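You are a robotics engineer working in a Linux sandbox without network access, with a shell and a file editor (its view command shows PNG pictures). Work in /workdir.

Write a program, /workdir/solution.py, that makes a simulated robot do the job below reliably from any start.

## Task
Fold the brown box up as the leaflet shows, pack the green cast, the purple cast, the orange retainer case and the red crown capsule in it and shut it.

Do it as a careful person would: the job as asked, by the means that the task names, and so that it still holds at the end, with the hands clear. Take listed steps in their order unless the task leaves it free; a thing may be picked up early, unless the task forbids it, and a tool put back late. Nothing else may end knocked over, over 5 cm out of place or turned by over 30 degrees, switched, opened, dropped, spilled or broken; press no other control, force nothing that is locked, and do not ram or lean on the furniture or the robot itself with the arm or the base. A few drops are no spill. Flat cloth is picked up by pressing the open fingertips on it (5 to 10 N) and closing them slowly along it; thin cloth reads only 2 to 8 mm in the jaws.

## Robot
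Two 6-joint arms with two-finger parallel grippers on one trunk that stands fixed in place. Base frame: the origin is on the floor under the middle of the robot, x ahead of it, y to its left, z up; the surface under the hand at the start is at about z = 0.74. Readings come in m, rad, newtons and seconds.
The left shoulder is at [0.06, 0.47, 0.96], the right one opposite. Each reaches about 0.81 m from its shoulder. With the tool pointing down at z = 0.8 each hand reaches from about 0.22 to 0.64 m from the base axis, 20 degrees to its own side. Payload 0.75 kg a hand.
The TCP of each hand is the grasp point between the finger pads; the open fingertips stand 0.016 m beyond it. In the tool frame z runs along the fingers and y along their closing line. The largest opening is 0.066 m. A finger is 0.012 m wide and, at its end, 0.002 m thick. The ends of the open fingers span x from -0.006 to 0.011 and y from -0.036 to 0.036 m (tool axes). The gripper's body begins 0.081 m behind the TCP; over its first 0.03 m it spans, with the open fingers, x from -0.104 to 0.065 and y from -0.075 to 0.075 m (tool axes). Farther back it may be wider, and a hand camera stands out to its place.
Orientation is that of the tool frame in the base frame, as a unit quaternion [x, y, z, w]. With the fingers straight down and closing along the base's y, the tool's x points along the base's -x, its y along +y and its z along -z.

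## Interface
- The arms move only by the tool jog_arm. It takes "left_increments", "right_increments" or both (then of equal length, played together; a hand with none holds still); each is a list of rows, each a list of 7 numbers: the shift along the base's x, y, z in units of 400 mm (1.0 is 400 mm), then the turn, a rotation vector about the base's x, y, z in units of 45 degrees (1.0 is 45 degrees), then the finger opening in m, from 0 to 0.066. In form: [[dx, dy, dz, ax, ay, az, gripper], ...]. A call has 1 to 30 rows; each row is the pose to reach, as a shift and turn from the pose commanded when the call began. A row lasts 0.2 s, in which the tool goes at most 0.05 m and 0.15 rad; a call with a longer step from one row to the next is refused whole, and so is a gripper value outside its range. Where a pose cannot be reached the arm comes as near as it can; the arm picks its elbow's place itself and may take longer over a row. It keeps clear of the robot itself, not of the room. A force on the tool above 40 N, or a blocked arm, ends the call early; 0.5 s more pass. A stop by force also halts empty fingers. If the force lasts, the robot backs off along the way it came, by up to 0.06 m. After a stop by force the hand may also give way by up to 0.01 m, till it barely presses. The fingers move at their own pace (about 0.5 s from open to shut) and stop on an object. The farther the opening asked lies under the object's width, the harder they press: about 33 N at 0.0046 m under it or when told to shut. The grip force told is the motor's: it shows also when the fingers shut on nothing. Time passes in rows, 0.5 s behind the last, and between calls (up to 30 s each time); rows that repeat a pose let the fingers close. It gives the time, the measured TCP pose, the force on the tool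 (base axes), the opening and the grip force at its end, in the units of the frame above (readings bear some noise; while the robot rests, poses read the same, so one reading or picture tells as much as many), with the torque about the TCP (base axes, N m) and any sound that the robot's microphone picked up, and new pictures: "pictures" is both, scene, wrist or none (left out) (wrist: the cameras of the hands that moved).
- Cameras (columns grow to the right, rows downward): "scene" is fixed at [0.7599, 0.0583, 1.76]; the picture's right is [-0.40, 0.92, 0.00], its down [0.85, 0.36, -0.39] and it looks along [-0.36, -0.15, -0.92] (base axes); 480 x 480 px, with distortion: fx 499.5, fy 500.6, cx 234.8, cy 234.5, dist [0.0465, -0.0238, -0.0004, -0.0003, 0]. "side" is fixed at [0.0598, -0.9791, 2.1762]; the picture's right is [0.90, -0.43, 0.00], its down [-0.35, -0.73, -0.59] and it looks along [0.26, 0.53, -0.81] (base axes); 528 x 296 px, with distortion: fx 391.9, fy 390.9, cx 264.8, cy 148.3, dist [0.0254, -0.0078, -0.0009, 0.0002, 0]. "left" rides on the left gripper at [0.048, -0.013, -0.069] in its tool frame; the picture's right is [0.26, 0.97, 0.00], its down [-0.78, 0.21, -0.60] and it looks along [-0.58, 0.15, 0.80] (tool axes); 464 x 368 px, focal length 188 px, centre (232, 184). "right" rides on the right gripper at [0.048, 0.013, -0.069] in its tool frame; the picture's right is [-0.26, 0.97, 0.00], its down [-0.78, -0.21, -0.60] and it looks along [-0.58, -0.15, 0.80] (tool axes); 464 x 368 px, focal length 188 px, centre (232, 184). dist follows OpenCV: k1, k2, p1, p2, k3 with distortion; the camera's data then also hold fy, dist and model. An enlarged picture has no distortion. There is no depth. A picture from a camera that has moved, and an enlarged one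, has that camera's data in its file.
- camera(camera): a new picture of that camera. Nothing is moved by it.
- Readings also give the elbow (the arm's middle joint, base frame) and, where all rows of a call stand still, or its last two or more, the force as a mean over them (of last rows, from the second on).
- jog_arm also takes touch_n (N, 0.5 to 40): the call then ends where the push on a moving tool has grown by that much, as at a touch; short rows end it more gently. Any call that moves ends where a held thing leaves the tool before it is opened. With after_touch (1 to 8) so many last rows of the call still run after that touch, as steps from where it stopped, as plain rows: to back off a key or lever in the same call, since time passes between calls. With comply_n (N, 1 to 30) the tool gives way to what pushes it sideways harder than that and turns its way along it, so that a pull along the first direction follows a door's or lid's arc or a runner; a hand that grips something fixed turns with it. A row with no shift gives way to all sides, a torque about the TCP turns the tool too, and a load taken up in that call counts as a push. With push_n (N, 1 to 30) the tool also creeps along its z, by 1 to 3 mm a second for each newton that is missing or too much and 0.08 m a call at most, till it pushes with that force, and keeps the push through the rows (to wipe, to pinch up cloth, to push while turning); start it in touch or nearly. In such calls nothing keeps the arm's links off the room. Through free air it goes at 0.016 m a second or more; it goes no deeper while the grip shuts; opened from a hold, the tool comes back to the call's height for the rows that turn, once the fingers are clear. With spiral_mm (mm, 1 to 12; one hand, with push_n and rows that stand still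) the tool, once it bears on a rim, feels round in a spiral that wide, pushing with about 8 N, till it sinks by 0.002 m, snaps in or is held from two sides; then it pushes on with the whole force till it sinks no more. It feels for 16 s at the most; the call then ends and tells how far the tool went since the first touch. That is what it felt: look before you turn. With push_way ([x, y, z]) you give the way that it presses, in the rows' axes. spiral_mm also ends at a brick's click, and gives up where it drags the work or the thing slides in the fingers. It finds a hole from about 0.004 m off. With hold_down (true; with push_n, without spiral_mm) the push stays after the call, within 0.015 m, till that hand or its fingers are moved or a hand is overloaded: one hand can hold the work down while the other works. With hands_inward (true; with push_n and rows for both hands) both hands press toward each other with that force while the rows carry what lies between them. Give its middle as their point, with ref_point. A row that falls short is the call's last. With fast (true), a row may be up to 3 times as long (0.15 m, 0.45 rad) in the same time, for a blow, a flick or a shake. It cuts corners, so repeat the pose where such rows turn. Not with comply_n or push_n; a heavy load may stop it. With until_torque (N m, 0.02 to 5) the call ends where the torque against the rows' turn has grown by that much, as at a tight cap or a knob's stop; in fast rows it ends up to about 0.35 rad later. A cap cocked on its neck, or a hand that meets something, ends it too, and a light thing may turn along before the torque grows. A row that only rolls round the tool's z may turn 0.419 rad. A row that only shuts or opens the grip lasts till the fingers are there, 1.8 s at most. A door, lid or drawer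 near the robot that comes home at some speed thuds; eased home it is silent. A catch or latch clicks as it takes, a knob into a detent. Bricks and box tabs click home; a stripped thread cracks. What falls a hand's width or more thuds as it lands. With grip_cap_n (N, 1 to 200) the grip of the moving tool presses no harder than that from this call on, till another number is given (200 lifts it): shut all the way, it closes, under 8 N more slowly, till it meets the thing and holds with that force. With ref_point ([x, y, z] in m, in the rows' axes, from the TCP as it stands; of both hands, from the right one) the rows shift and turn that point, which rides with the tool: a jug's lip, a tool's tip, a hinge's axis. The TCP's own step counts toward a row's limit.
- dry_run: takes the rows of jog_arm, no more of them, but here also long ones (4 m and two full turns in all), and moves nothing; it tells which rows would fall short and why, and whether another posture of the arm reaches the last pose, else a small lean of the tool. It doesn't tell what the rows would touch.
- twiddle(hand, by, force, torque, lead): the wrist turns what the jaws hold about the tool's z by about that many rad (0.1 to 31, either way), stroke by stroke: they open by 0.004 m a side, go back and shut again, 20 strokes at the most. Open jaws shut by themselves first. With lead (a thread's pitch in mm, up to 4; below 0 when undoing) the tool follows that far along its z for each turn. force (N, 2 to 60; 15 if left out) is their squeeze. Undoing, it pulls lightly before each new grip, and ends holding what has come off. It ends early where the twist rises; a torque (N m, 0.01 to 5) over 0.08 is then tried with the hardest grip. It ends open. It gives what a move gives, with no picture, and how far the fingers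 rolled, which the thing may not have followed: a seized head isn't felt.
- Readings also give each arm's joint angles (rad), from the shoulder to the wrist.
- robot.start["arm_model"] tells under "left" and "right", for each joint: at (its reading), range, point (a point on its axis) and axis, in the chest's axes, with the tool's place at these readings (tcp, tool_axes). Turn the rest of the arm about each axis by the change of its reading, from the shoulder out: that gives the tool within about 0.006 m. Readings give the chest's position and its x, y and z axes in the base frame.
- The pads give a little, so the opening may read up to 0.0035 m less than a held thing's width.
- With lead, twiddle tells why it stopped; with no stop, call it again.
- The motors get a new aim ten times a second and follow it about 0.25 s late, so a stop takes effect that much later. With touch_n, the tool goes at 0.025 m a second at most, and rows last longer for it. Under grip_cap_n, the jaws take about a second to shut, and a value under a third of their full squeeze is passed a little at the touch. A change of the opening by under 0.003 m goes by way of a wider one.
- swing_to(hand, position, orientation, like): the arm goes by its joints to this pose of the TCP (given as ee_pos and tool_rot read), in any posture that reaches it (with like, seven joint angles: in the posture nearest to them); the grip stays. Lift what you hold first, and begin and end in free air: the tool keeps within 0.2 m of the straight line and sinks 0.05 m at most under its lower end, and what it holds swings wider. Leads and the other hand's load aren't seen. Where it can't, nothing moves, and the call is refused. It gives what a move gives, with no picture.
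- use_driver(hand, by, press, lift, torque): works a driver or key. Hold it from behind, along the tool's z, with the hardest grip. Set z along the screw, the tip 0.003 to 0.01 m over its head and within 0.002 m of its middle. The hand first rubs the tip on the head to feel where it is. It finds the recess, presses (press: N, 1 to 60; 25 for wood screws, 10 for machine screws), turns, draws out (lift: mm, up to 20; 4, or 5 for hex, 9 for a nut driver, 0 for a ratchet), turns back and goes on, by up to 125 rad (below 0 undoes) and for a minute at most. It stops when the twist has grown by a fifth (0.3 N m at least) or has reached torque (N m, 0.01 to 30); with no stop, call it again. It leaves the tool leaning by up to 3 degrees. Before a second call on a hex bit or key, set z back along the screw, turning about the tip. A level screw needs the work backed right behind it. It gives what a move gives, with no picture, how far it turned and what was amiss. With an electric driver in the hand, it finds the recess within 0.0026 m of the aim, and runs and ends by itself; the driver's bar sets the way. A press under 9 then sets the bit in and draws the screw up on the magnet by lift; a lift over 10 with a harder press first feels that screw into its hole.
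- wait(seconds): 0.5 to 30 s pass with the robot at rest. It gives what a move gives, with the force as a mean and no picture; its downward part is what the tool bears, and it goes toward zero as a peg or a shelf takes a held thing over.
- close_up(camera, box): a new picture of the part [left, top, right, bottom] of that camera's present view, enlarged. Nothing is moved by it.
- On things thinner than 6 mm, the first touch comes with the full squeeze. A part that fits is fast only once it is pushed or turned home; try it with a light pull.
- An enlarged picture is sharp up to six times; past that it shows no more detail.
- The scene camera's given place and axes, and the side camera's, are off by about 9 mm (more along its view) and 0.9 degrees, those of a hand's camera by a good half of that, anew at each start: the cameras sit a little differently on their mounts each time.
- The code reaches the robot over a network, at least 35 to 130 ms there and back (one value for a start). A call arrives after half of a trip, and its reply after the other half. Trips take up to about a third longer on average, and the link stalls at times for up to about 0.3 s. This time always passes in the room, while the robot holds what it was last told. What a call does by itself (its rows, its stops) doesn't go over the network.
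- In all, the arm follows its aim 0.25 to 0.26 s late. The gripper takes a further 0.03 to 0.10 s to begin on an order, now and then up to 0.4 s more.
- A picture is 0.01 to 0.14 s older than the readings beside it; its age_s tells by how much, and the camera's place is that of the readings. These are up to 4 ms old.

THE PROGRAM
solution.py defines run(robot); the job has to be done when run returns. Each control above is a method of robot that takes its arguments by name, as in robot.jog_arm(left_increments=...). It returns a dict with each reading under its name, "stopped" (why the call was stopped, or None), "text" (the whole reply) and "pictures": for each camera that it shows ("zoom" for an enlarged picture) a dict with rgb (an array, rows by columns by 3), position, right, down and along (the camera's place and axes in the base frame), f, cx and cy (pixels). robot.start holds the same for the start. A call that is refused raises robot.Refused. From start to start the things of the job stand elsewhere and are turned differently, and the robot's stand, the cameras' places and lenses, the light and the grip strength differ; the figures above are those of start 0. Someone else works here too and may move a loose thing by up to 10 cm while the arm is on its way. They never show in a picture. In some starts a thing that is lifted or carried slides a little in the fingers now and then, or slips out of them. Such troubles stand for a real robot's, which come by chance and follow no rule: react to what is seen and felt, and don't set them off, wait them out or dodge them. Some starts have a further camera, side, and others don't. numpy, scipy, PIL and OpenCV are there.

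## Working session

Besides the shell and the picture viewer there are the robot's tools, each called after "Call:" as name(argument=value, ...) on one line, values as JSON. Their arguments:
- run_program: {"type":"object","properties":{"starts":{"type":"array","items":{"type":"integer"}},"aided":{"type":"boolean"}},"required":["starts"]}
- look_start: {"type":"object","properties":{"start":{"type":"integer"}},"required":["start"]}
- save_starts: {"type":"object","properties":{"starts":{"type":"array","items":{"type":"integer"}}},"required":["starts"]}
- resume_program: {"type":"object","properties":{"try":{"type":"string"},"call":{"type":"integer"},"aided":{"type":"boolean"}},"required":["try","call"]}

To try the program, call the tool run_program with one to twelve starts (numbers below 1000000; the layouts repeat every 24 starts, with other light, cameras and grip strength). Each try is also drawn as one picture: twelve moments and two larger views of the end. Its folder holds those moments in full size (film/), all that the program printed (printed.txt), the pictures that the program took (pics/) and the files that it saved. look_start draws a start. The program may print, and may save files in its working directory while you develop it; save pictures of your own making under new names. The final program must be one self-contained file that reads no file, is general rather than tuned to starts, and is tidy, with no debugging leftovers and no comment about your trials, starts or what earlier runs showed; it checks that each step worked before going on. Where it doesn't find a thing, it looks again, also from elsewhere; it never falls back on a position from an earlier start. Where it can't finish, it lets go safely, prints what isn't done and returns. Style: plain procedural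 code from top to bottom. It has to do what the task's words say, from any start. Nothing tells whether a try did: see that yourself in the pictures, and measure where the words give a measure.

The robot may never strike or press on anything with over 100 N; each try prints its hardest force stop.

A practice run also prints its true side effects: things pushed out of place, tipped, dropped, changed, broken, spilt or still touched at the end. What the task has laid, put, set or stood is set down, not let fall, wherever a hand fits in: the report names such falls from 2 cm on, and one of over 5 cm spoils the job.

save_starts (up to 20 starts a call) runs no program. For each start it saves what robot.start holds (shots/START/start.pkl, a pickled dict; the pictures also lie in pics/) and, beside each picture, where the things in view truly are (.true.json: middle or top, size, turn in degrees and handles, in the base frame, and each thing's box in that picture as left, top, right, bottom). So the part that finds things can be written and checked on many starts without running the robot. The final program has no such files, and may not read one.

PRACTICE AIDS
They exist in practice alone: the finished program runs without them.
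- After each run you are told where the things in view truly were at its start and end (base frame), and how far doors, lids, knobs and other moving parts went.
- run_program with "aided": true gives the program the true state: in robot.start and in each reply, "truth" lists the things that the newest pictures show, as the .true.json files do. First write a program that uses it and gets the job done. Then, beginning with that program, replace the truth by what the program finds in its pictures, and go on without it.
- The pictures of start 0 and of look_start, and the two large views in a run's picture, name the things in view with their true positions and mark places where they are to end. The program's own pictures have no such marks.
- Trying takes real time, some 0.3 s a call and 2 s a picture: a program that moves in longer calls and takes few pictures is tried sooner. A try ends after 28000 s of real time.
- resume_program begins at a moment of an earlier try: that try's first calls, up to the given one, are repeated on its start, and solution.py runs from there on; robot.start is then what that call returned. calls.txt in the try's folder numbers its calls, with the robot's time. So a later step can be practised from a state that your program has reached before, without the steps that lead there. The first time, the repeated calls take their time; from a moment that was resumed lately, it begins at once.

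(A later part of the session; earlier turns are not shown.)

```bash
cd /workdir && cat src/e_find.py src/f_fold.py
```

```text
# ---------------------------------------------------------------- finding and placing the box

# Views of the flat blank for the right hand: place over the base, heading, tilt, roll.
VIEWS = [((0.0, -0.03, 0.21), 50, 12, 60), ((0.0, -0.06, 0.13), 90, 30, 90), ((0.03, -0.09, 0.10), 130, 25, 100),
         ((-0.05, -0.05, 0.12), 10, 35, 60), ((-0.03, -0.08, 0.12), 50, 10, -10), ((0.0, -0.05, 0.14), 80, 35, 155)]
X, Y = np.eye(3)[:2]


def wide_views():
    """Pictures of the table: from the scene camera first, then from each hand."""
    yield take("scene")
    for hand, side in (("right", 1), ("left", -1)):
        travel(hand, (np.array([0.38, -0.3 * side, 1.08]), aim(0, 0, 90 * side)), OPEN)
        picture = take(hand)
        park(hand)
        yield picture


def find_box(span=45):
    """Park the hands and search the table for the box; gives the picture that shows it."""
    for hand in HANDS:
        park(hand)
    for picture in wide_views():
        score, place = match_box(picture, now["box"], span)
        if score > 0.68:
            if (np.abs(place - now["box"]) > [0.008, 0.008, 0.06]).any():
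                now["box"] = place
            return picture
    raise Trouble("the box is not to be seen")


def find_table_edge(picture):
    """How far ahead the table begins: the first place behind which all is bright."""
    xs = np.arange(0.14, 0.38, 0.002)
    red = from_above(picture, xs, np.arange(-0.15, 0.3, 0.01), TABLE)[..., 0]
    dark = red < 0.5 * np.percentile(red[-20:], 75)
    dark = cv2.morphologyEx(dark.astype("u1"), cv2.MORPH_OPEN, np.ones((3, 1)))
    edges = xs[::-1][dark[::-1].argmax(0)]
    edges = edges[edges < 0.35]
    return np.percentile(edges, 85) if len(edges) > 5 else 0.3


def survey():
    """Find the blank and calibrate both arms and all cameras on its outline."""
    forget_calibration()
    for hand in HANDS:
        swing(hand, park_pose(hand))
    plain, tips = find_box(180), {}
    pictures = [overview()]
    for hand, side in (("right", 1), ("left", -1)):
        for i, ((x, y, z), heading, tilt, roll) in enumerate(VIEWS):
            point = at(0, 0.0 if side > 0 else 0.06, 0) + [x, y * side, z]
            pose = within_reach(hand, (point, aim(heading * side, tilt, roll * side)))
            if reachable(hand, pose):
                move(hand, [pose], width=OPEN, rest=1)
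                pictures.append(take(hand))
                if i > 0 and hand not in tips:
                    tips[hand] = find_fingertips(hand)
        move(hand, [park_pose(hand)])
    pictures.append(overview())
    agreeing = calibrate(pictures, tips, (30, 24, 14, 8, 5, 4))
    check(min(agreeing) > 40 and 0.7 < agreeing[-1] / agreeing[0] < 1.4, "the pictures of the blank do not agree")
    now["edge"] = find_table_edge(plain)


def look():
    """Find the box afresh, with the hands out of the way."""
    picture = find_box()
    track([overview() if picture["camera"] == "scene" else picture], (), (18, 10, 5, 3))


def inspect(back=0.0):
    """A picture of the box from the right hand, from in front and above."""
    pose = within_reach("right", placed((0, back - 0.16, 0.16), aim(90, 0, 90)))
    travel("right", pose, OPEN, 0.16)
    pause(0.5)
    return take("right")


def refine():
    """Make sure that the box which a hand holds is where it was thought to be, and note its small shift."""
    before = now["box"].copy()
    agreeing = sum(track([overview()], (), (10, 5, 3)).values())
    if agreeing < 40 or (np.abs(now["box"] - before) > [0.012, 0.012, 0.08]).any():
        now["box"] = before
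        check(sum(track([take("left"), take("right")], (), (5, 3)).values()) > 40, "the box is not where it was")


def hold(hand, point, axes, force):
    if now[hand]["press"] and np.linalg.norm(where(hand)[0] - at(*point)) > 0.02:
        release(hand)
    if not now[hand]["press"]:
        press(hand, point, axes, force)
        refine()


def place_blank(x, y, yaw):
    """Drag the blank to where both hands reach what comes next."""
    goal, tolerance = np.array([x, y, np.radians(yaw)]), np.array([0.008, 0.01, 0.07])
    for attempt in range(4):
        if (np.abs(goal - now["box"]) < tolerance * (1 + 0.15 * attempt)).all():
            return
        for hand in HANDS:
            park(hand)
        beyond = np.clip((goal - now["box"]) * (0.12 + 0.2 * attempt), -1.5 * tolerance, 1.5 * tolerance)
        drag(goal + beyond, {"right": (0, -0.11, CARD), "left": (0, 0.19, CARD)})
        look()
    check((np.abs(goal - now["box"]) < 2 * tolerance).all(), "the blank does not slide to its place")


def hold_front_wall():
    if not now["right"]["press"]:
        pinch("right", placed((0, -0.0782, 0.016), aim(90, 0, 0)), 0.035)
        tip_box([0], 14)
        refine()


def tip_box(angles, force):
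    """Tip the box about its front edge with the hand that holds the front wall."""
    poses = [placed(rx(max(0, angle - 6)) @ [0, 0.0048, 0.016] - 0.083 * Y, aim(90, angle, 0)) for angle in angles]
    move("right", poses, 0.008, force=-force * UP)
    now["right"]["press"] = force


def place_box():
    """Tow the box by its front wall to where the hands reach its back, its lid and all of its inside."""
    goal, axes = np.array([max(0.385, now["edge"] + 0.075), -0.025, np.radians(-3)]), aim(90, 0, 0)
    for _ in range(2):
        if (np.abs(goal - now["box"]) < [0.012, 0.012, 0.052]).all():
            return
        for hand in HANDS:
            park(hand)
        pinch("right", placed((0, -0.0782, 0.016), axes), 0.035)
        point, now["box"] = in_box(where("right")[0]), goal.copy()
        move("right", [raised(where("right"), 0.003), raised(placed(point, axes), 0.003), placed(point, axes)], 0.008)
        look()
    check((np.abs(goal - now["box"]) < [0.02, 0.02, 0.09]).all(), "the box does not slide to its place")


# ---------------------------------------------------------------- folding

def crease_far_side():
    """Hold the far side down and lift the opposite edge, so that the far side stays a little raised.

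    The edge is lifted by the friction of one fingertip, which the gripper keeps pressed against it.
    """
    spot = (0.112, 0.04, CARD)
    hold("right", spot, lean_for("right", spot), 20)
    hinge, axes = (np.array([0.0915, 0.066, CARD / 2]), -X, UP), ry(-12) @ aim(0, 0, -90)
    catch_edge("left", hinge, 0.2282, axes)
    grip("left", 0.0, cap=4)
    angle, radius = polar(fingertip("left", -1), hinge)
    lifted = sweep("left", hinge, [(angle, radius, axes, 6, 0), (7, radius, axes, 6, 1), (33, radius, axes, 6, 2.5)])
    pause(4)
    held = opening("left") > 0.012 and lifted[1] > radius - 0.012
    sweep("left", hinge, [(33, radius, axes, 5, 0), (14, radius, axes, 4, 0)])
    grip("left", OPEN)
    sweep("left", hinge, [(14, radius + 0.006, axes, 0, 0), (14, radius + 0.014, axes, 0, 0)])
    release("right")
    check(held, "the fingertip does not hold the card's edge")
    now["angles"]["far side"] = 11


def crease_near_side():
    """Hold the near side down and tip the box up by the far side, so that the near side stays a little raised."""
    hold("left", (-0.112, 0.055, CARD), aim(-90, 20, -90), 20)
    lean = ry(90 - now["angles"]["far side"])
    axes = lean @ aim(90, 15 + max(0, now["box"][0] - 0.375) * 250, 90)
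    pinch("right", placed(lean @ UP * 0.02 + [0.0915, 0, CARD / 2], axes), 0.03)
    (point, axes), centre = where("right"), at(-0.0915, 0, CARD / 2)
    turns = [turn(box_pose()[1] @ Y * angle) for angle in np.radians(np.linspace(0, -37, 15))]
    arc = [(centre + turned @ (point - centre), turned @ axes) for turned in turns]
    follow({"right": arc[1:]}, forces={"right": 3 * UP})
    pause(4)
    check_pinch("right")
    follow({"right": arc[-2:5:-1]})
    release("right")
    release("left")
    now["angles"]["near side"] = 12


def fold_side(sign):
    """Get a finger under a side and bend it far past upright, so that it springs back to upright."""
    name, (hand, helper) = SIDES[sign] + " side", HANDS[::-sign]
    place_blank(max(0.375, now["edge"] + 0.11), 0.045, -25)
    if now["angles"].get(name, 0) < 6:
        crease_far_side() if sign > 0 else crease_near_side()
        look()
    along = -0.055 if sign > 0 else 0.06
    hold(helper, (-0.01 * sign, -0.7 * along, CARD), aim(-90 * sign, 33, -90 * sign - 30), 22)
    lean = 12 + max(0, now["box"][0] - 0.375) * 300 * (sign > 0)
    low, high = (ry(tilt * sign) @ aim(90 * sign, lean, 90 * sign) for tilt in (20, 8))
    hinge = np.array([0.0915 * sign, along, CARD / 2]), sign * X, UP
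    angle, radius = catch_edge(hand, hinge, 0.042, low)
    bend(hand, hinge, [(angle, radius, low, 9, 2), (20, radius, low, 7, 6), (45, radius - 0.002, low, 3, 6),
                       (75, 0.035, high, 0, 5), (130, 0.035, high, 0, 5), (147, 0.035, high, 0, 9)])
    sweep(hand, hinge, [(142, 0.035, high, 0, 4), (76, 0.037, high, 0, 0), (68, 0.06, high, 0, 0)])
    now["angles"][name] = 89
    for each in HANDS:
        park(each)
    pictures = [overview(), inspect()]
    track(pictures, (), (10, 5))
    find_angle(pictures, name, np.arange(0, 116, 5))
    track(pictures, (name,), (5, 3))
    park("right")
    check(now["angles"][name] > 80, "the %s does not stand" % name)


def fold_ear(sign, end):
    """Pinch an ear and twist it round into the box; end is -1 at the front and 1 at the back."""
    if end < 0:
        hand, name = "right", SIDES[sign] + " front ear"
        place_blank(max(0.385, now["edge"] + 0.075), 0.03, 0)
        hold("left", (0, 0.07, CARD), aim(-90, 40, 0), 16)
    else:
        hand, name = "left", SIDES[sign] + " back ear"
        place_box()
        hold("right", (0, -0.078, 0.048), aim(90, 35, 0), 22)
    pivot = np.array([0.092 * sign, 0.0782 * end, 0.011])
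    tilt = np.degrees(np.arcsin(np.clip((np.hypot(*(at(*pivot) - SHOULDER[hand])[:2]) - 0.57) / 0.216, 0, 0.15)))

    def pose(angle):
        return placed(pivot + rz(angle * sign * end) @ Y * 0.036 * end, aim(-50 * end, tilt, (angle - 90) * sign * end))

    start = now["angles"].get(name, -15)
    pinch(hand, pose(start), 0.055)
    follow({hand: [pose(angle) for angle in np.arange(start + 5, 141, 5)]})
    pause(13)
    check_pinch(hand)
    follow({hand: [pose(angle) for angle in np.arange(133, 80, -7)]})
    release(hand)
    now["angles"][name] = 84


def raise_front_wall():
    """Lift the front edge and plough under it until the front wall stands against the ears."""
    hold("left", (0, 0.04, CARD), aim(-90, 42, 0), 24)
    low, high, hinge = aim(90, 20, 0), aim(90, 10, 0), (np.array([0, -0.0816, CARD / 2]), -Y, UP)
    angle, start = catch_edge("right", hinge, 0.0954, low)
    angle, radius = sweep("right", hinge, [(angle, start, low, 6, 0), (12, start, low, 6.5, 1.5)])
    sweep("right", hinge, [(angle, radius, low, 6, 2), (22, 0.091, low, 5, 3), (40, 0.089, low, 3, 3)])
    sweep("right", hinge, [(40, 0.089, low, 3, 3), (46, 0.06, low, 3, 4), (60, 0.042, low, 1, 5), (76, 0.04, high, 0, 4)])
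    pause(4)
    sweep("right", hinge, [(76, 0.04, high, 0, 2), (60, 0.07, high, 0, 0), (52, 0.115, high, 0, 0)])
    picture = inspect(-0.05)
    check(find_angle([picture, overview()], "front wall", np.arange(0, 91, 4)) > 25, "the front wall stays down")


def roll_inner_wall():
    """Push the inner wall over the ears and down, and pinch it against the front wall until its tabs click."""
    hold("left", (0, 0.04, CARD), aim(-90, 42, 0), 24)
    stages = [(np.array([0, y, z]) / 1000, aim(90, tilt, 0), width / 1000, np.array([0, onward, -down]))
              for y, z, tilt, width, onward, down in (
                  (-168, 52, 24, 0, 0, 0), (-120, 66, 24, 30, 0, 0), (-92, 88, 24, 56, 1, 0), (-75, 87, 24, 56, 6, 3),
                  (-61, 79, 24, 56, 4, 6), (-50, 64, 24, 56, 1, 7), (-48, 55, 22, 42, 0, 7), (-48, 44, 14, 39, 0, 10),
                  (-48, 30, 8, 38, 0, 9), (-51, 17, 2, 35, 0, 6), (-56, 11, 2, 30, 0, 3))]
    travel("right", placed(*stages[0][:2]), 0.0, 0.11)
    lead("right", stages)
    move("right", [placed((0, -0.078, 0.012), aim(90, 4, 0))], 0.003, width=0.0, rest=2)
    point, clicks = in_box(where("right")[0]), now["reply"]["text"].count("click")
    for force, tilt, cap in ((16, -5, 20), (22, 4, 20), (22, -5, 20), (28, 4, 26), (28, -5, 26), (28, 4, 14)):
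        if clicks >= 2:
            break
        follow({"right": between(where("right"), placed(point, aim(90, tilt, 0)), count=4)},
               forces={"right": -force * UP}, rest=1, grip_cap_n=cap)
        clicks += now["reply"]["text"].count("click")
    ease("right", -5 * UP)
    check(clicks, "the tabs do not click into their slots")
    now["angles"].update({"front wall": 90, "wall top": 85, "inner wall": 95, "far front ear": 90, "near front ear": 90})
    look()


def raise_back_wall():
    """Tip the box to get a finger under the flap, and lift the lid until the back wall stands against the ears."""
    place_box()
    park("left")
    park("right")
    axes, hinge = aim(-90, 36, 0), (np.array([0, 0.0816, CARD / 2]), Y, UP)
    hold_front_wall()
    tip_box([6, 12], 2)
    travel("left", finger_at(on_arc(hinge, 1.2, 0.25), axes, 1, OPEN), OPEN, 0.12)
    sweep("left", hinge, [(1.2, 0.25, axes, 0, 0), (1.2, 0.222, axes, 0, 0), (10, 0.222, axes, 0, 0)])
    tip_box([6, -4], 10)
    sweep("left", hinge, [(10, 0.222, axes, 0, 1), (60, 0.22, axes, 0, 2), (90, 0.216, axes, 0, 2), (103, 0.216, axes, 0, 2)])
    pause(10)
    sweep("left", hinge, [(103, 0.216, axes, 0, 1), (50, 0.222, axes, 0, 0), (46, 0.27, axes, 0, 0)])
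    tip_box([0], 14)
    now["angles"].update({"back wall": 43, "lid": 5})
    look_at_lid()
    check(now["angles"]["back wall"] > 25, "the back wall stays down")


def look_at_lid():
    park("left")
    pictures = [overview()]
    find_angle(pictures, "back wall", np.arange(0, 80, 2))
    track(pictures, ("back wall", "lid"), (8, 4, 3))


def fold_wing(sign):
    """Pinch a wing from beyond the lid's edge and twist it far past square."""
    name = SIDES[sign] + " wing"
    hold_front_wall()
    look_at_lid()

    def pose(angle):
        return on_panel(name, (0.109 * sign, 0.245), -Y - np.interp(angle, [30, 120], [0, 0.6]) * sign * X, {name: angle})

    start = now["angles"].get(name, 0)
    pinch("left", pose(start), OPEN, 0.26)
    follow({"left": [pose(angle) for angle in np.arange(start + 5, 156, 5)]})
    pause(12)
    check_pinch("left")
    follow({"left": [pose(angle) for angle in np.arange(148, 90, -7)]})
    release("left")
    now["angles"][name] = 88


def fold_flap():
    """Pinch the flap and bend it past square."""
    hold_front_wall()
    look_at_lid()
    wall, lid, flap = (now["angles"].get(name, 0) for name in ("back wall", "lid", "flap"))

    def pose(*angles):
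        return on_panel("flap", (0, 0.29), -Y, dict(zip(("back wall", "lid", "flap"), angles)))

    pinch("left", pose(wall, lid, flap), OPEN, 0.26)
    follow({"left": [pose(*row) for row in spread([(wall, lid, flap), (35, 8, 50), (25, 8, 100)], 13)]})
    pause(6)
    check_pinch("left")
    follow({"left": [pose(*row) for row in spread([(25, 8, 100), (43, 5, 55)], 10)]})
    release("left")
    now["angles"].update({"back wall": 43, "lid": 5, "flap": 56})
    park("left")
    park("right")
    look_at_lid()
```

```bash
cd /workdir && cat src/c_things.py src/g_pack.py src/h_shut.py src/i_run.py; cat mk.sh dev/dev.py dev/check.py dev/trace.py dev/tail.py dev/fake.py
```

```text
# ---------------------------------------------------------------- the things to pack
# A thing's x axis is the line along which the fingers close on it. A shape is a set of
# points, each with the way it has to face to be seen (zero if any way will do).

FLOOR = TABLE + 0.004


def shape(*layers):
    """Points from half outlines in millimetres, each given with its heights."""
    points = [(x, y * side, z) for half, heights in layers for x, y in half for z in heights for side in (-1, 1)]
    return np.array(points) / 1000, np.zeros((len(points), 3))


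CAST = [(27.5, 20.5), (17.5, 31), (-10, 27), (-24, 14), (-27.5, 0)], (0, 11.5)
ARCH = [(24, 24), (19, 27), (8, 26), (-6, 20), (-16, 12), (-22, 3)]
CASE = [(24, 25), (21, 28), (2, 27.5), (-9, 24.5), (-18, 17), (-23, 8), (-25, 0)], (1, 25)
LABEL = shape(([(19.7, 19.7), (-19.7, 19.7)], (22,)))
WALL = shape(([(20, 19)], (0, 21)))[0]
WALLS = (np.vstack([WALL @ rz(a).T for a in range(0, 360, 90)]),
         np.repeat([rz(a)[:, 0] for a in range(0, 360, 90)], len(WALL), 0))

# The colours and shapes by which each thing is known.
THINGS = {"green cast": {"green": shape(CAST, (ARCH, (24,)))},
          "purple cast": {"purple": shape(CAST)},
          "orange retainer case": {"orange": shape(CASE), "glossy orange": shape(CASE)},
          "red crown capsule": {"white": LABEL, "shaded white": LABEL, "red": WALLS}}


def colour_mask(picture, colour):
    """The pixels of one colour, judged against the table's white."""
    levels = np.log(picture["smooth"] + 4)
    darkest = levels.min(2)
    levels -= np.median(levels[darkest > np.percentile(darkest, 88)], 0)
    red, blue, bright = levels[..., 0] - levels[..., 1], levels[..., 2] - levels[..., 1], levels.max(2)
    pale = (red > -0.05) & (red < 0.13) & (np.abs(blue - 0.03) < 0.13)
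    masks = {"green": (red + blue < -0.16) & (red < -0.07) & (blue < 0.02) & (red > -0.33) & (bright > -1.7),
             "purple": (blue + 0.6 * red > 0.22) & (red > -0.1) & (blue > 0.12 + 0.35 * red) & (bright > -1.9),
             "orange": ((red - blue > 0.8) | (red > 0.36)) & (blue < -0.2) & (bright > -1.3),
             "glossy orange": (red > 0.17) & (blue < -0.2) & ((red - blue > 0.7) | (red > 0.33) | (bright > -0.08)) & (bright > -1.5),
             "red": (red > 0.4) & (blue > -0.12), "white": pale & (bright > -0.25), "shaded white": pale & (bright > -0.55)}
    return cv2.morphologyEx(masks[colour].astype("u1"), cv2.MORPH_OPEN, np.ones((3, 3)))


def fit_shape(picture, pixels, points, normals):
    """The place (x, y, yaw) at which a shape best fills a patch of pixels, and the misfit in metres."""
    pose = camera_pose(picture)
    ways = np.array([rz(a)[:2, 0] for a in range(0, 360, 12)]).T
    extent = (pixels @ ways).max(0) + 0.5
    ray = pose[1] @ np.r_[(pixels.mean(0) - [picture["cx"], picture["cy"]]) / picture["f"], 1]
    depth = (FLOOR + 0.015 - pose[0][2]) / min(ray[2], -0.01)
    middle = (pose[0] + depth * ray)[:2]
    if np.abs(middle - [0.42, -0.1]).max() > 0.38:
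        return None, np.inf

    def errors(place):
        axes = rz(np.degrees(place[2]))
        moved = points @ axes.T + [place[0], place[1], FLOOR]
        facing = ((pose[0] - moved) * (normals @ axes.T)).sum(1)
        seen = project(picture, pose, moved[facing >= min(0, facing.max())])[0]
        return ((seen @ ways).max(0) - extent) * depth / picture["f"] * 1000

    starts = sorted((np.r_[middle, yaw] for yaw in np.radians(np.arange(0, 360, 30))), key=lambda x: np.abs(errors(x)).mean())
    if np.abs(errors(starts[0])).mean() > 20:
        return None, np.inf
    fit = min((least_squares(errors, x, loss="soft_l1", x_scale=[0.001, 0.001, 0.04], max_nfev=12) for x in starts),
              key=lambda fit: fit.cost)
    return fit.x, np.abs(fit.fun).mean() / 1000


def find_thing(name, picture):
    """The best place for a thing in a picture, and the misfit."""
    best = None, np.inf
    tooth = int(0.01 * picture["f"] / (camera_pose(picture)[0][2] - FLOOR))
    for colour, (points, normals) in THINGS[name].items():
        mask = colour_mask(picture, colour)
        joined = cv2.dilate(mask, np.ones((tooth, tooth))) if colour == "purple" else mask
        count, labels, stats, _ = cv2.connectedComponentsWithStats(joined)
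        for label in 1 + np.argsort(-stats[1:, cv2.CC_STAT_AREA])[:6]:
            patch = (labels == label).astype("u1")
            rim = cv2.findContours(patch, cv2.RETR_EXTERNAL, cv2.CHAIN_APPROX_SIMPLE)[0][0]
            least = max(25, (0.4 if colour == "red" else 0.75) * cv2.contourArea(cv2.convexHull(rim)))
            if least < cv2.contourArea(rim) < mask.size / 6:
                hull = cv2.convexHull(cv2.findNonZero(mask * patch))[:, 0].astype(float)
                best = min(best, fit_shape(picture, hull, points, normals), key=lambda found: found[1])
        if best[1] < 0.001:
            break
    return best


# ---------------------------------------------------------------- packing

# Where each thing goes in the box, clear of the room that the wings and the flap will need.
CELLS = {"green cast": (-0.038, 0.039), "purple cast": (0.038, 0.039),
         "orange retainer case": (-0.038, -0.027), "red crown capsule": (0.038, -0.027)}
GRIP_HEIGHT, CARRY_HEIGHT = 0.0115, 0.072


def thing_views():
    """Pictures of the tray and the box: from the hand where it is, from the scene camera, then from elsewhere."""
    yield take("right")
    park("right")
    yield close_view(np.array([0.42, -0.17, TABLE]), 0.3)
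    for x, y, roll in ((0.42, -0.38, 90), (now["box"][0], now["box"][1] - 0.09, 90), (0.3, -0.25, 0), (0.5, -0.2, -130)):
        travel("right", within_reach("right", (np.array([x, y, TABLE + 0.16]), aim(0, 0, roll))), OPEN, 0.16)
        yield take("right")


def search(name):
    """The place of a thing, from the first picture that shows it well, or else from the best one."""
    best = None, np.inf
    for picture in thing_views():
        best = min(best, find_thing(name, picture), key=lambda found: found[1])
        if best[1] < 0.0013:
            break
    check(best[1] < 0.003, "the %s is not to be seen" % name)
    return best[0]


def is_packed(name, place):
    points = next(iter(THINGS[name].values()))[0] @ rz(np.degrees(place[2])).T + [place[0], place[1], FLOOR]
    x, y, _ = np.array([in_box(point) for point in points]).T
    near_cell = np.linalg.norm(in_box(np.r_[place[:2], FLOOR])[:2] - CELLS[name]) < 0.016
    return near_cell and np.abs(x).max() < 0.082 and -0.063 < y.min() and y.max() < 0.08


def grasp_pose(place, tilt):
    """The fingers close along the thing's x axis, and the hand leans across it, away from the shoulder."""
    reach = place[:2] - SHOULDER["right"][:2]
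    lowest = np.degrees(np.arctan2(reach[1], reach[0])) - 65
    roll = (np.degrees(place[2]) + 90 - lowest) % 180 + lowest
    return np.r_[place[:2], TABLE + GRIP_HEIGHT], aim(roll, tilt, roll)


def pick(name, place, tilt):
    """Look at the thing from close by until it lies under the hand, take it and lift it."""
    for _ in range(4):
        if name == "red crown capsule":
            place[2] = (place[2] + np.pi / 4) % (np.pi / 2) - np.pi / 4
        pose = grasp_pose(place, tilt)
        if np.linalg.norm(where("right")[0] - backed(pose, 0.06)[0]) < 0.008 \
                and np.linalg.norm(turn_between(where("right")[1], pose[1])) < 0.15:
            break
        travel("right", backed(pose, 0.06), OPEN, 0.085)
        pause(0.5)
        place, misfit = find_thing(name, take("right"))
        check(misfit < 0.0035, "the %s is no longer where it was" % name)
    move("right", [backed(pose, 0.035)], 0.008)
    move("right", [pose], 0.008)
    check(grip("right", 0.0, cap=22) > 0.018, "the fingers have missed the %s" % name)
    height = where("right")[0][2] - TABLE
    move("right", [raised(where("right"), CARRY_HEIGHT - height)], 0.012)
    check(opening("right") > 0.018, "the %s has slipped from the fingers" % name)
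    return height


def put(name, height, tilt):
    """Carry the held thing to its cell, set it on the floor of the box and let go."""
    pose = placed((*CELLS[name], height - 0.001), aim(90, tilt, 90))
    for goal, step in ((raised(pose, CARRY_HEIGHT - height), 0.02), (raised(pose, 0.012), 0.01), (pose, 0.004)):
        move("right", [goal], step, force=-4 * UP * (goal is pose))
        check(opening("right") > 0.018, "the %s has slipped from the fingers" % name)
    grip("right", min(OPEN, opening("right") + 0.012))
    move("right", [backed(where("right"), 0.09)], 0.012)
    grip("right", OPEN)


def pack(name):
    place = search(name)
    if not is_packed(name, place):
        tilt = 10 + max(0, now["box"][0] - 0.385) * 280
        check(reachable("right", placed((*CELLS[name], GRIP_HEIGHT), aim(90, tilt, 90))), "the box stands too far off")
        put(name, pick(name, place, tilt), tilt)
        check(is_packed(name, search(name)), "the %s does not lie in its place" % name)


# ---------------------------------------------------------------- shutting

def outside_of(name, along, wall, lid, flap=0):
    """A point on the outer face of the lid or its flap, this far from its crease, in box axes."""
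    origin, axes = panel_poses(angles={"back wall": wall, "lid": lid, "flap": flap})[name]
    return in_box(origin + axes @ [0, PANELS[name]["pivot"][1] + along, 0])


def lid_finger(wall, lid, along, tilt):
    """The left hand's pose with its front finger on the lid; the other finger comes to lie behind the back wall."""
    return finger_at(outside_of("lid", along, wall, lid), aim(-90, tilt, 0), -1, OPEN)


def flap_finger(lid, flap, along):
    """The right hand's pose with its shut fingers on the outside of the flap."""
    return placed(outside_of("flap", along, 91, lid, flap) - 0.0014 * Y, aim(90, 45, 0))


def shut_lid():
    """Bring the lid over with the left hand, steer the flap behind the front wall with the right, and press it home."""
    look()
    look_at_lid()
    wall, lid, ahead = now["angles"]["back wall"], now["angles"]["lid"], box_pose()[1] @ Y
    hold("right", (0, -0.0785, 0.047), aim(90, 50, 0), 20)
    start = lid_finger(wall - 8, lid, 0.14, 52)
    travel("left", backed(start, 0.05), OPEN, 0.22)
    move("left", [start], 0.015)
    stages = [(wall - 8, lid, 0.14, 52), (65, 8, 0.135, 48), (91, 14, 0.125, 44), (91, 30, 0.095, 40),
              (91, 42, 0.07, 36), (91, 55, 0.052, 33), (91, 67, 0.05, 31)]
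    follow({"left": [lid_finger(*row) for row in spread(stages, 7)]})
    follow({"left": [lid_finger(91, 67, along, 31) for along in (0.053, 0.056, 0.059, 0.06)]},
           forces={"left": -3 * UP - 3 * ahead})
    now["angles"].update({"back wall": 91, "lid": 67})
    ease("right", -3 * UP)
    now["right"]["press"] = 0
    move("right", [backed(where("right"), 0.04), backed(flap_finger(67, 40, 0.022), 0.02)], 0.012)
    track([overview()], ("lid", "flap"), (8, 4, 3))
    follow({"right": [flap_finger(*row) for row in spread([(67, 40, 0.022), (67, 80, 0.02), (68, 108, 0.018)], 5)]},
           forces={"right": ahead * np.linspace(0, 7, 10)[:, None]})
    for stages in ([(68, 108, 31), (75, 110, 25)], [(75, 110, 25), (81, 110, 20)]):
        rows = spread(stages, 4)
        follow({"right": [flap_finger(lid, flap, 0.016) for lid, flap, tilt in rows],
                "left": [lid_finger(91, lid, 0.061, tilt) for lid, flap, tilt in rows]},
               forces={"right": 7 * ahead - 2 * UP, "left": -6 * UP - 5 * ahead})
    move("right", [raised(backed(where("right"), 0.02), 0.01)], 0.008)
    axes = aim(90, 8, 0)
    move("right", [placed((0, -0.085, 0.09), aim(90, 35, 0)), placed((0, -0.067, 0.085), axes)], 0.012, width=0.024)
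    move("right", [placed((0, -0.067, 0.05), axes)], 0.004, force=-10 * UP)
    now["right"]["press"] = 10
    pause(12)
    move("left", [backed(where("left"), 0.05)], 0.012)
    now["angles"].update({"back wall": 90, "lid": 90, "flap": 90})
    look()
    pictures = [overview(), inspect()]
    track(pictures, ("lid",), (10, 5, 3))
    park("right")


# ---------------------------------------------------------------- the job

def job():
    """The steps in their order: what each does, and the call that does it."""
    steps = [("find the blank", survey),
             ("fold up the far side", fold_side, 1), ("fold up the near side", fold_side, -1),
             ("turn in the far front ear", fold_ear, 1, -1), ("turn in the near front ear", fold_ear, -1, -1),
             ("raise the front wall", raise_front_wall), ("roll the inner wall over", roll_inner_wall),
             ("turn in the far back ear", fold_ear, 1, 1), ("turn in the near back ear", fold_ear, -1, 1),
             ("raise the back wall", raise_back_wall),
             ("fold the far wing", fold_wing, 1), ("fold the near wing", fold_wing, -1), ("fold the flap", fold_flap)]
    return steps + [("pack the " + name, pack, name) for name in CELLS] + [("shut the lid", shut_lid)]


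def do(title, step, *arguments):
    """Do a step; where its checks fail, let go, look again and repeat it. Tells whether it is done."""
    for attempt in range(4):
        try:
            if attempt:
                look()
            step(*arguments)
            return True
        except (Trouble, now["robot"].Refused) as trouble:
            print("Trying to %s: %s." % (title, trouble))
    return False


def run(robot):
    begin(robot)
    steps = job()
    while steps and do(*steps[0]):
        steps.pop(0)
    for hand in HANDS:
        try:
            park(hand)
        except (Trouble, robot.Refused) as trouble:
            print("The %s hand is not parked: %s." % (hand, trouble))
    print("Not done: %s." % ", ".join(step[0] for step in steps) if steps else "The box is packed and shut.")
#!/bin/bash
# usage: mk.sh exp.py [state.pkl ...]
cd /workdir; e=$1; shift; cat src/*.py dev/dev.py dev/check.py dev/trace.py > solution.py
echo "BLOBS=[" >> solution.py; for f in "$@"; do echo "'$(base64 -w0 $f)'," >> solution.py; done; echo "]" >> solution.py
cat $e dev/tail.py >> solution.py; python3 -m py_compile solution.py


import pickle, time
np.set_printoptions(suppress=True,precision=4,linewidth=170,legacy='1.25')
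_send=send
def send(orders,grips,**o):
    ok=_send(orders,grips,**o);r=now['reply']
    for l in r['text'].split('\n'):
        if not l.startswith(('t:','left_','right_','stops so far','chest','left joints','right joints')): print('   >>',l[:250])
    return ok
def inbox(p):
    o,a=box_pose();return a.T@(p-o)
def mm(v): return (np.array(v)*1000).round(1)
def finger(h,side=0):
    p,R=where(h);return p+R[:,1]*side*now['reply'][h+'_gripper_width']/2
NAMES={'left':'near','right':'far'}
def short(n):
    w=[NAMES.get(x,x) for x in n.split()[2:]]
    return ' '.join(w).replace('lid wing','wing').replace('lid flap','flap')
HIDE=[]
def truth(c=(0,0.07,0),radius=0.27,quiet=False,use=False):
    plain=now['scene']['picture'];px,d=project(plain,camera_pose(plain),at(*c));half=int(min(radius*plain['f']/d[0],240))
    u,v=np.clip(px[0],half,480-half)
    r=now['robot'].close_up(camera='scene',box=[int(u-half),int(v-half),int(u+half),int(v+half)])
    T={t['name']:t for t in r.get('truth',[])};b=T.get('brown box')
    A={short(n):t['now'] for n,t in T.items() if 'now' in t}
    if use: now['angles'].update(A)
    if not quiet: print('      T',b and (b['centre'],b['yaw'],b['tilt']),' '.join('%s=%.0f'%(''.join(w[0] for w in n.split()) if ' ' in n else n,a) for n,a in A.items() if abs(a)>1.5 and not any(k in n for k in HIDE)))
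    return A
def show(pic,name):
    im=pic['rgb'][...,::-1].copy();im=cv2.resize(im,None,fx=2,fy=2,interpolation=cv2.INTER_CUBIC);pose=camera_pose(pic);P=panel_poses();pts=edge_points(P)
    vis=cast_rays(P,pose[0],pts)[0]>0.999;px,d=project(pic,pose,pts[vis])
    for u,v in px[d>0.02]:
        if abs(u)<2000 and abs(v)<2000: cv2.circle(im,(int(2*u+1),int(2*v+1)),1,(255,0,0),-1)
    for u,v in find_edges(pic,pose,P,3)[1]: cv2.circle(im,(int(2*u+1),int(2*v+1)),1,(0,255,0),-1)
    cv2.imwrite(name+'.png',im)
def state():
    S={k:({a:b for a,b in v.items() if a!='picture'} if isinstance(v,dict) else v) for k,v in now.items() if k not in('robot','reply')}
    S['scene']['picture']={k:(v[...,:0] if k=='rgb' else v) for k,v in now['scene']['picture'].items() if k!='smooth'}
    return S
def mark(name):
    r=now['robot'].wait(seconds=0.5);S=state();S['at']=np.r_[r['left_ee_pos'],r['right_ee_pos'],r['t']]
    pickle.dump(S,open(f'state_{name}.pkl','wb'));print('MARK',name,'t',r['t'])
def restore(robot):
    import base64
    r=robot.start;at_=np.r_[r['left_ee_pos'],r['right_ee_pos'],r['t']]
    S=min((pickle.loads(base64.b64decode(b)) for b in BLOBS),key=lambda S:np.abs((S['at']-at_)*([1]*6+[0.001])).sum())
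    now.update(S);now.update(robot=robot,reply=robot.start)
def bx(R): return box_pose()[1]@R
def fp(P,R,side,w=OPEN): return (P-side*R[:,1]*w/2,R)

# gripper as boxes in the hand's frame (origin midway between the fingertip ends)
def gboxes(w):
    B={'rail':([-0.033,-0.052,-0.135],[0.03,0.052,-0.097]),'dummy':([-0.107,-0.022,-0.145],[-0.03,0.022,-0.097]),
       'cam':([0.035,-0.028,-0.105],[0.062,0.028,-0.078]),'motor':([-0.03,-0.03,-0.24],[0.03,0.03,-0.135])}
    return {k:(np.array(a),np.array(b)) for k,(a,b) in B.items()}
def gpoints(w):
    P={}
    for k,(a,b) in gboxes(w).items():
        g=np.stack(np.meshgrid(*[np.linspace(a[i],b[i],max(2,int((b[i]-a[i])/0.008))) for i in range(3)],indexing='ij'),-1).reshape(-1,3)
        P[k]=g[((g==a)|(g==b)).any(1)]
    F=[]
    for d in np.r_[0:0.03:0.002,0.03:0.1:0.005]:
        hx=min(0.006+0.36*d,0.03);yi=min(0.105*d,0.008);yo=0.002+0.385*d
        for s in(-1,1):
            for x in np.linspace(-hx,hx,7):
                for y in (yi,(yi+yo)/2,yo): F.append([x,s*(w/2+y),-d])
    F=np.array(F);P['tip']=F[F[:,2]>-0.03];P['finger']=F[F[:,2]<=-0.03];return P
def clearance(hand,pose,w,other=None,angles=None):
    out={};PP=panel_poses(angles=angles)
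    for k,g in gpoints(w).items():
        p=g@pose[1].T+pose[0]
        out[k,'table']=(p[:,2]-TABLE).min()
        out[k,'platform']=np.maximum(p[:,0]-0.17,p[:,2]-0.83).min()-0.015
        out[k,'tray']=np.maximum(p[:,1]+0.195,p[:,2]-0.773).min()
        for n,(o,a) in PP.items(): out[k,n]=(((p-o)@a)@PANELS[n]['normals'].T-PANELS[n]['limits']).max(1).min()
        if other:
            q=(p-other[0])@other[1]
            for k2,(a,b) in {**gboxes(0),'fingers':(np.array([-0.02,-0.03,-0.1]),np.array([0.02,0.03,-0.03]))}.items(): out[k,'other '+k2]=np.linalg.norm(np.maximum(0,np.maximum(a-q,q-b)),axis=1).min()-0.015
    return out
_follow=follow
CHECK=[True]
def follow(paths,grips=None,forces=None,rest=0,**o):
    for h,path in paths.items():
        if not CHECK[0]: break
        G=np.atleast_1d((grips or {}).get(h,now[h]['grip']));oh=[x for x in HANDS if x!=h][0];worst={}
        for i in sorted(set(range(0,len(path),3))|{len(path)-1}):
            op=paths[oh][min(i,len(paths[oh])-1)] if oh in paths else where(oh)
            for k,v in clearance(h,path[i],G[min(i,len(G)-1)],op).items(): worst[k]=min(v,worst.get(k,9))
        bad={k:v for k,v in worst.items() if v<(-0.0025 if k[0]=='finger' and ('ear' in k[1] or 'side' in k[1]) else 0.003) and not(k[0]=='tip' and not k[1].startswith('other'))}
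        Q=np.array([inverse(h,p) for p in path]);rr=max(np.linalg.norm(wrist_offset(h,p)) for p in path)
        import inspect
        who='<'.join(f.function for f in inspect.stack()[1:4])
        if bad or rr>REACH-0.005 or Q[:,4].max()>2.12 or abs(Q[:,5]).max()>2.9 or Q[:,1].max()>1.36: print('  !!',h,who,'reach %.3f pitch %.2f roll %.2f lift %.2f'%(rr,Q[:,4].max(),abs(Q[:,5]).max(),Q[:,1].max()),' '.join('%s/%s %.0f'%(a,b,v*1000) for (a,b),v in bad.items()))
    return _follow(paths,grips,forces,rest,**o)

DEPTH=[0];TRUTH=[True];LAST={}
def tline(full=False):
    if not TRUTH[0]: return ''
    plain=now['scene']['picture'];px,d=project(plain,camera_pose(plain),at(0,0.02,0));half=int(min(0.33*plain['f']/d[0],240));u,v=np.clip(px[0],half,480-half)
    r=now['robot'].close_up(camera='scene',box=[int(u-half),int(v-half),int(u+half),int(v+half)])
    T={t['name']:t for t in r.get('truth',[])};b=T.get('brown box');out=[]
    if b: out.append('d(%.0f %.0f %.1f)'%(*(np.array(b['centre'][:2])-now['box'][:2])*1000,b['yaw']-np.degrees(now['box'][2]))+(' tilt%.0f'%b['tilt'] if b['tilt']>1 else ''))
    for n,t in T.items():
        if 'now' in t:
            n=short(n);a=t['now']
            if abs(a-LAST.get(n,0))>(0.6 if full and abs(a)>3 else 2.5): out.append('%s=%.0f'%(''.join(w[0] for w in n.split()) if ' ' in n else n,a));LAST[n]=a
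        elif n in THINGS:
            c=np.array(t['centre'])
            if n in LAST and np.linalg.norm(c-LAST[n])>0.003: out.append('%s@%s y%.0f t%.0f'%(n[:3],mm(in_box(c)).round().astype(int),t['yaw'],t.get('tilt',0)))
            if n not in LAST or np.linalg.norm(c-LAST[n])>0.003: LAST[n]=c
    return ' '.join(out)
def fmt(x):
    if isinstance(x,dict): return '' if 'rgb' in x else 'n=%d'%sum(x.values())
    if isinstance(x,(tuple,list,np.ndarray)): return '('+' '.join(fmt(y) for y in x)+')'
    if isinstance(x,(float,np.floating)): return '%.1f'%(x*1000) if abs(x)<0.6 else '%.2f'%x if abs(x)<4 else '%.0f'%x
    return '' if x is None else str(x)
def trace(name,tr=True,extra=None):
    f=globals()[name]
    def g(*a,**k):
        r=f(*a,**k)
        print('  ',name,*[x for x in a if isinstance(x,str)],fmt(r),extra(*a,**k) if extra else '',tline() if tr else '')
        return r
    globals()[name]=g
def hand_state(h,*a,**k): return 'w%.1f'%(opening(h)*1000)
for n in ('sweep','catch_edge','pinch'): trace(n,n!='catch_edge',hand_state)
for n in ('bend','lead','refine','put','pick'): trace(n)
trace('look',True,lambda:fmt(now['box']))
trace('calibrate',False);trace('grip',False);trace('find_angle',False);trace('find_thing',False);trace('match_box',False) if 0 else 0
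trace('check_pinch',True,hand_state)
_track=track
def track(p,loose=(),*a):
    r=_track(p,loose,*a)
    if loose or sum(r.values())<120: print('   track',sum(r.values()),{n:(round(now['angles'][n]),r[n]) for n in loose})
    return r
_match=match_box
def match_box(*a):
    r=_match(*a)
    if r[0]<0.88: print('   match %.2f'%r[0])
    return r
_do=do
def do(title,step,*a):
    print('##',title);r=_do(title,step,*a);print('  =>',r,tline(True))
    if r: mark('%02d'%([s[0] for s in job()].index(title)+1))
    return r
_run=run
def run(robot):
    import sys,builtins
    log=open('log.txt','w');_p=builtins.print
    def p(*a,**k):
        a=[np.round(x,4) if isinstance(x,(float,tuple)) and not isinstance(x,str) and all(isinstance(y,float) for y in (x if isinstance(x,tuple) else [x])) else x for x in a]
        _p(*a,file=log,**k);log.flush()
    globals()['print']=p
    try: _run(robot)
    except Trouble as e: _p('TROUBLE',e);p('TROUBLE',e)
# offline kinematic run of the whole job: python3 dev/fake.py edge [first step]
import sys,pickle,numpy as np
sys.path.insert(0,'/workdir')
import solution as s
from scipy.spatial.transform import Rotation
class Rb:
    start=pickle.load(open('/workdir/shots/1/start.pkl','rb'));Refused=KeyboardInterrupt
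    def wait(**k): return now['reply']
s.begin(Rb);now=s.now;now['reply']=dict(Rb.start,text='click click');s.CHECK[0]=True;s.TRUTH[0]=False
def put(h,pose,w):
    now['reply'][h+'_tool_rot']=Rotation.from_matrix(pose[1]).as_quat();now['reply'][h+'_ee_pos']=pose[0]-pose[1]@s.TIP;now['reply'][h+'_gripper_width']=w;now[h]['grip']=w
def f(paths,grips=None,forces=None,rest=0,**o):
    for h,p in paths.items(): put(h,p[-1],np.atleast_1d((grips or {}).get(h,now[h]['grip']))[-1])
    return True
s._follow=f
for h in s.HANDS: now[h]["sure"]=True
s.track=lambda *a,**k:{n:99 for n in s.PANELS}
s.match_box=lambda *a:(1,now['box']);s.find_angle=lambda *a:90
s.check=s.ease=s.truth=s.overview=s.close_view=s.show=s.mark=s.grip=lambda *a,**k:1
s.take=lambda c,*a:{'camera':c}
s.find_thing=lambda n,p:(np.array([0.45,-0.3,0.05]),0.0005)
for h in s.HANDS: put(h,s.park_pose(h),s.OPEN)
now['edge']=float(sys.argv[1]);now['box']=np.array([0.4,0,0.1])
for st in s.job()[1:]: s.do(*st)
```

```bash
cd /workdir && ls runs | tail -30; ls runs/041_start17; wc runs/041_start*/log.txt; tail -45 runs/041_start17/log.txt | cut -c1-260
```

```text
028_start3
029_start21
029_start22
029_start3
029_start8
030_start21
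030_start22
030_start3
030_start8
031_start3
032_start3
033_start3
034_start3
035_start3
036_start3
037_start3
038_start3
039_start1
039_start12
039_start17
039_start22
039_start5
039_start8
040_start1
041_start0
041_start1
041_start12
041_start17
041_start22
041_start5
calls.txt
film
film.png
log.txt
pics
printed.txt
solution.py
state_01.pkl
state_02.pkl
state_03.pkl
state_04.pkl
state_05.pkl
state_06.pkl
state_07.pkl
state_08.pkl
state_09.pkl
   47   444  2426 runs/041_start0/log.txt
   43   406  2271 runs/041_start1/log.txt
   86   741  4158 runs/041_start12/log.txt
  164  1165  6794 runs/041_start17/log.txt
  199  1415  8087 runs/041_start22/log.txt
   79   651  3796 runs/041_start5/log.txt
  618  4822 27532 total
   pinch right  w8.5 d(3 0 -4.2)
   look  (390.2 -24.7 -120.4) d(-2 -0 -0.1) wt=85
   check_pinch right  w8.5 d(5 3 -4.1)
   pinch right  w8.5 d(5 3 -4.1)
   refine   d(-3 -0 -0.3)
   sweep left (10 222.3) w66.0 d(3 -0 -4.3) tilt11 lid=8
   sweep left (104 216.2) w66.0 d(5 -0 -4.3)
   sweep left (46 269.3) w66.0 d(5 -0 -4.3)
   find_angle back wall 36  
   track 204 {'back wall': (3, 18), 'lid': (10, 4)}
Trying to raise the back wall: the back wall stays down.
   look  (403.2 -22.7 -259.7) d(-2 -0 -0.1) lid=14
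   check_pinch right  w8.5 d(5 1 -4.1)
   pinch right  w8.5 d(5 1 -4.1)
   look  (392.1 -22.0 -117.5) d(-2 0 -0.3)
   check_pinch right  w8.5 d(4 2 -3.3)
   pinch right  w8.5 d(4 2 -3.3)
   look  (392.1 -22.8 -121.7) d(-2 -0 -0.0)
   check_pinch right  w8.5 d(4 2 -4.0)
   pinch right  w8.5 d(4 2 -4.0)
   refine   d(-2 -1 -0.3)
   sweep left (10 222.3) w66.0 d(4 0 -4.3) tilt11 lid=9
   sweep left (103 214.3) w66.0 d(5 -1 -4.3)
   sweep left (46 271.0) w66.0 d(5 0 -4.3)
   find_angle back wall 36  
   track 176 {'back wall': (5, 17), 'lid': (6, 2)}
Trying to raise the back wall: the back wall stays down.
   look  (405.3 -20.6 -256.6) d(-2 1 -0.3)
   check_pinch right  w8.5 d(2 1 -3.3)
   pinch right  w8.5 d(2 1 -3.3)
   look  (390.3 -24.2 -121.0) d(-2 0 -0.1) lid=12
   check_pinch right  w8.5 d(2 2 -3.1)
   pinch right  w8.5 d(2 2 -3.1)
   look  (390.3 -22.7 -118.4) d(-2 1 -0.2)
   check_pinch right  w8.5 d(3 2 -3.2)
   pinch right  w8.5 d(3 2 -3.2)
   refine   d(-2 0 0.2)
   sweep left (10 222.8) w66.0 d(3 -1 -3.8) tilt11 lid=9
   sweep left (104 215.5) w66.0 d(4 -1 -3.8)
   sweep left (46 270.9) w66.0 d(4 0 -3.8)
   find_angle back wall 36  
   track 203 {'back wall': (1, 18), 'lid': (9, 5)}
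Trying to raise the back wall: the back wall stays down.
  => False d(-2 -0 -0.6) iw=96 fs=91 ns=91 fbe=82 nbe=82
Not done: raise the back wall, fold the far wing, fold the near wing, fold the flap, pack the green cast, pack the purple cast, pack the orange retainer case, pack the red crown capsule, shut the lid.
```

```bash
cd /workdir && head -120 runs/041_start17/log.txt | cut -c1-200
```

```text
## find the blank
   calibrate (286 179 162 179 147 122 154 142 126 133 126 132 102 285)  
  => True d(-3 -0 -0.3)
MARK 01 t 67.9
## fold up the far side
   look  (376.3 43.1 -424.0) d(-2 -0 0.3)
   refine   d(-3 -1 0.3)
   catch_edge left (-382.5 226.4) w66.0 
   grip left 50.5  
   sweep left (34 218.9) w45.0 d(16 -13 -0.7) tilt32 fs=32 ns=7 bw=9 fw=3
   sweep left (17 199.4) w9.5 d(3 -7 -0.7) tilt2 fs=2 ns=1 bw=0
   grip left 66.0  
   sweep left (15 230.7) w66.0 d(3 -7 -0.7) tilt2
   look  (381.2 36.0 -434.4) d(-2 -1 -0.1)
   refine   d(-2 -0 -0.1) fs=8
   catch_edge right (-447.8 43.1) w66.0 
   sweep right (139 36.3) w66.0 d(-3 -0 -0.1) ffe=-15 fs=143 fbe=-15
   sweep right (143 36.5) w66.0 d(-3 -0 -0.1) ffe=-28 fs=147 fbe=-28
   sweep right (146 36.3) w66.0 d(-3 -0 -0.1) ffe=-36 fbe=-36
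   bend right   d(-3 -0 -0.1) ffe=-50 fs=152 fbe=-50
   sweep right (68 58.7) w66.0 d(-3 -0 -0.1) fs=91 ffe=-27 fbe=-27
   find_angle far side 90  
   track 539 {'far side': (90, 76)}
  => True d(-2 -0 -0.6)
MARK 02 t 213.6
## fold up the near side
   refine   d(-2 -0 -0.6)
   check_pinch right  w2.2 d(-2 -0 -0.6)
   pinch right  w2.2 d(-2 -0 -0.6)
   check_pinch right  w2.0 d(-20 8 -0.6) tilt38 fs=88 ns=38 bw=11 nw=4
   look  (379.4 36.0 -447.3) d(-2 -1 -0.4) nw=1
   refine   d(-2 -0 -0.3) ns=14 bw=0
   catch_edge left (0.84 35.6) w66.0 
   sweep left (143 37.0) w66.0 d(-2 -1 -0.3) nbe=-19 ns=144 nfe=-19
   sweep left (147 37.2) w66.0 d(-2 -1 -0.3) nbe=-30 ns=148 nfe=-30
   bend left   d(-2 -2 -0.3) nbe=-34 nfe=-35
   sweep left (69 60.8) w66.0 d(-2 -2 -0.3) nbe=-18 ns=88 nfe=-18
   find_angle near side 110  
   track 492 {'near side': (138, 16)}
  => True d(-2 -1 -0.0)
MARK 03 t 317.4
## turn in the far front ear
   look  (401.4 26.7 -121.3) d(-2 -1 -0.1)
   look  (388.1 30.3 -57.5) d(-2 -0 0.3)
   refine   d(-2 -0 0.3)
   check_pinch right  w2.2 d(-2 -0 0.3) ffe=-12 fs=91
   pinch right  w2.2 d(-2 -0 0.3)
   check_pinch right  w3.0 d(-2 -0 0.3) ffe=140 fs=88
  => True d(-3 -1 -0.7) ffe=84 fs=91
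MARK 04 t 418.8
## turn in the near front ear
   check_pinch right  w2.0 d(-3 -1 -0.7)
   pinch right  w2.0 d(-3 -1 -0.7)
   check_pinch right  w2.0 d(-2 -0 -0.7) nfe=137 ns=91
  => True d(-2 -0 -0.7) nfe=81 ns=88
MARK 05 t 454.4
## raise the front wall
   refine   d(-2 -1 -0.3)
   catch_edge right (-1.21 96.0) w66.0 
   sweep right (12 95.4) w66.0 d(-2 -0 -0.3) iw=6 wt=7 fw=8
   sweep right (42 89.2) w66.0 d(-2 -0 -0.3) iw=11 wt=12 fw=35
   sweep right (82 46.6) w66.0 d(-2 -0 -0.3) iw=1 wt=2 fw=88 ffe=89 nfe=89 fs=87 ns=84
   sweep right (52 114.8) w65.8 d(-2 -0 -0.3) fw=48 ffe=84 nfe=82
   find_angle front wall 48  
  => True d(-2 -0 -0.3)
MARK 06 t 492.3
## roll the inner wall over
   lead right   d(-2 -0 -0.3) iw=55 fw=88 wt=97 ffe=90 nfe=90 fs=90 ns=90
   >> heard: click, click
   look  (389.3 32.0 -71.1) d(-2 -1 0.1)
  => True d(-2 -1 0.1)
MARK 07 t 526.3
## turn in the far back ear
   check_pinch right  w8.5 d(3 2 -2.9) iw=101 wt=80
   pinch right  w8.5 d(3 2 -2.9)
   look  (392.1 -22.2 -116.2) d(-2 0 -0.3)
   check_pinch right  w8.5 d(3 1 -3.3)
   pinch right  w8.5 d(3 1 -3.3)
   look  (392.2 -21.6 -117.4) d(-2 -0 -0.3)
   refine   d(-3 -2 -0.2)
   check_pinch left  w2.5 d(-3 -2 -0.2) fbe=-15 iw=98
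   pinch left  w2.5 d(-3 -2 -0.2)
   check_pinch left  w2.7 d(-5 -2 0.8) fbe=139
  => True d(-5 -2 -0.2) wt=82 fw=89 fbe=83 fs=92
MARK 08 t 599.7
## turn in the near back ear
   check_pinch right  w8.5 d(1 3 -3.2)
   pinch right  w8.5 d(1 3 -3.2)
   look  (390.2 -21.8 -134.7) d(-2 -0 -0.3)
   check_pinch right  w8.5 d(3 1 -4.3)
   pinch right  w8.5 d(3 1 -4.3)
   look  (390.7 -23.4 -121.0) d(-2 -1 -0.1)
   refine   d(-2 -3 0.2) tilt2 wt=86 iw=93
   check_pinch left  w1.8 d(-2 -3 0.2) tilt2 nbe=-14
   pinch left  w1.8 d(-2 -3 0.2) tilt2
   check_pinch left  w2.0 d(-4 -2 0.2) tilt3 nbe=139
  => True d(-4 -2 0.2) tilt3 wt=88 iw=91 nbe=83 ns=92
MARK 09 t 680.2
## raise the back wall
   check_pinch right  w8.5 d(3 3 -3.8)
   pinch right  w8.5 d(3 3 -3.8)
   look  (390.0 -21.9 -128.1) d(-2 -0 0.3)
   check_pinch right  w8.5 d(2 1 -2.7)
   pinch right  w8.5 d(2 1 -2.7)
   look  (389.7 -25.4 -121.6) d(-2 0 -0.0)
   check_pinch right  w8.5 d(5 1 -4.0)
   pinch right  w8.5 d(5 1 -4.0)
   refine   d(-2 -1 -0.1)
   sweep left (10 223.5) w66.0 d(5 -1 -4.1) tilt11
   sweep left (103 215.1) w66.0 d(7 -2 -4.1)
   sweep left (46 270.2) w66.0 d(7 -1 -4.1)
   find_angle back wall 36  
   track 199 {'back wall': (2, 18), 'lid': (10, 5)}
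Trying to raise the back wall: the back wall stays down.
   look  (404.8 -25.5 -264.2) d(-2 -0 0.1) lid=12
   check_pinch right  w8.5 d(3 1 -3.9) iw=94
   pinch right  w8.5 d(3 1 -3.9)
   look  (390.7 -24.4 -118.8) d(-2 0 -0.2)
   check_pinch right  w8.5 d(3 0 -4.2)
   pinch right  w8.5 d(3 0 -4.2)
```

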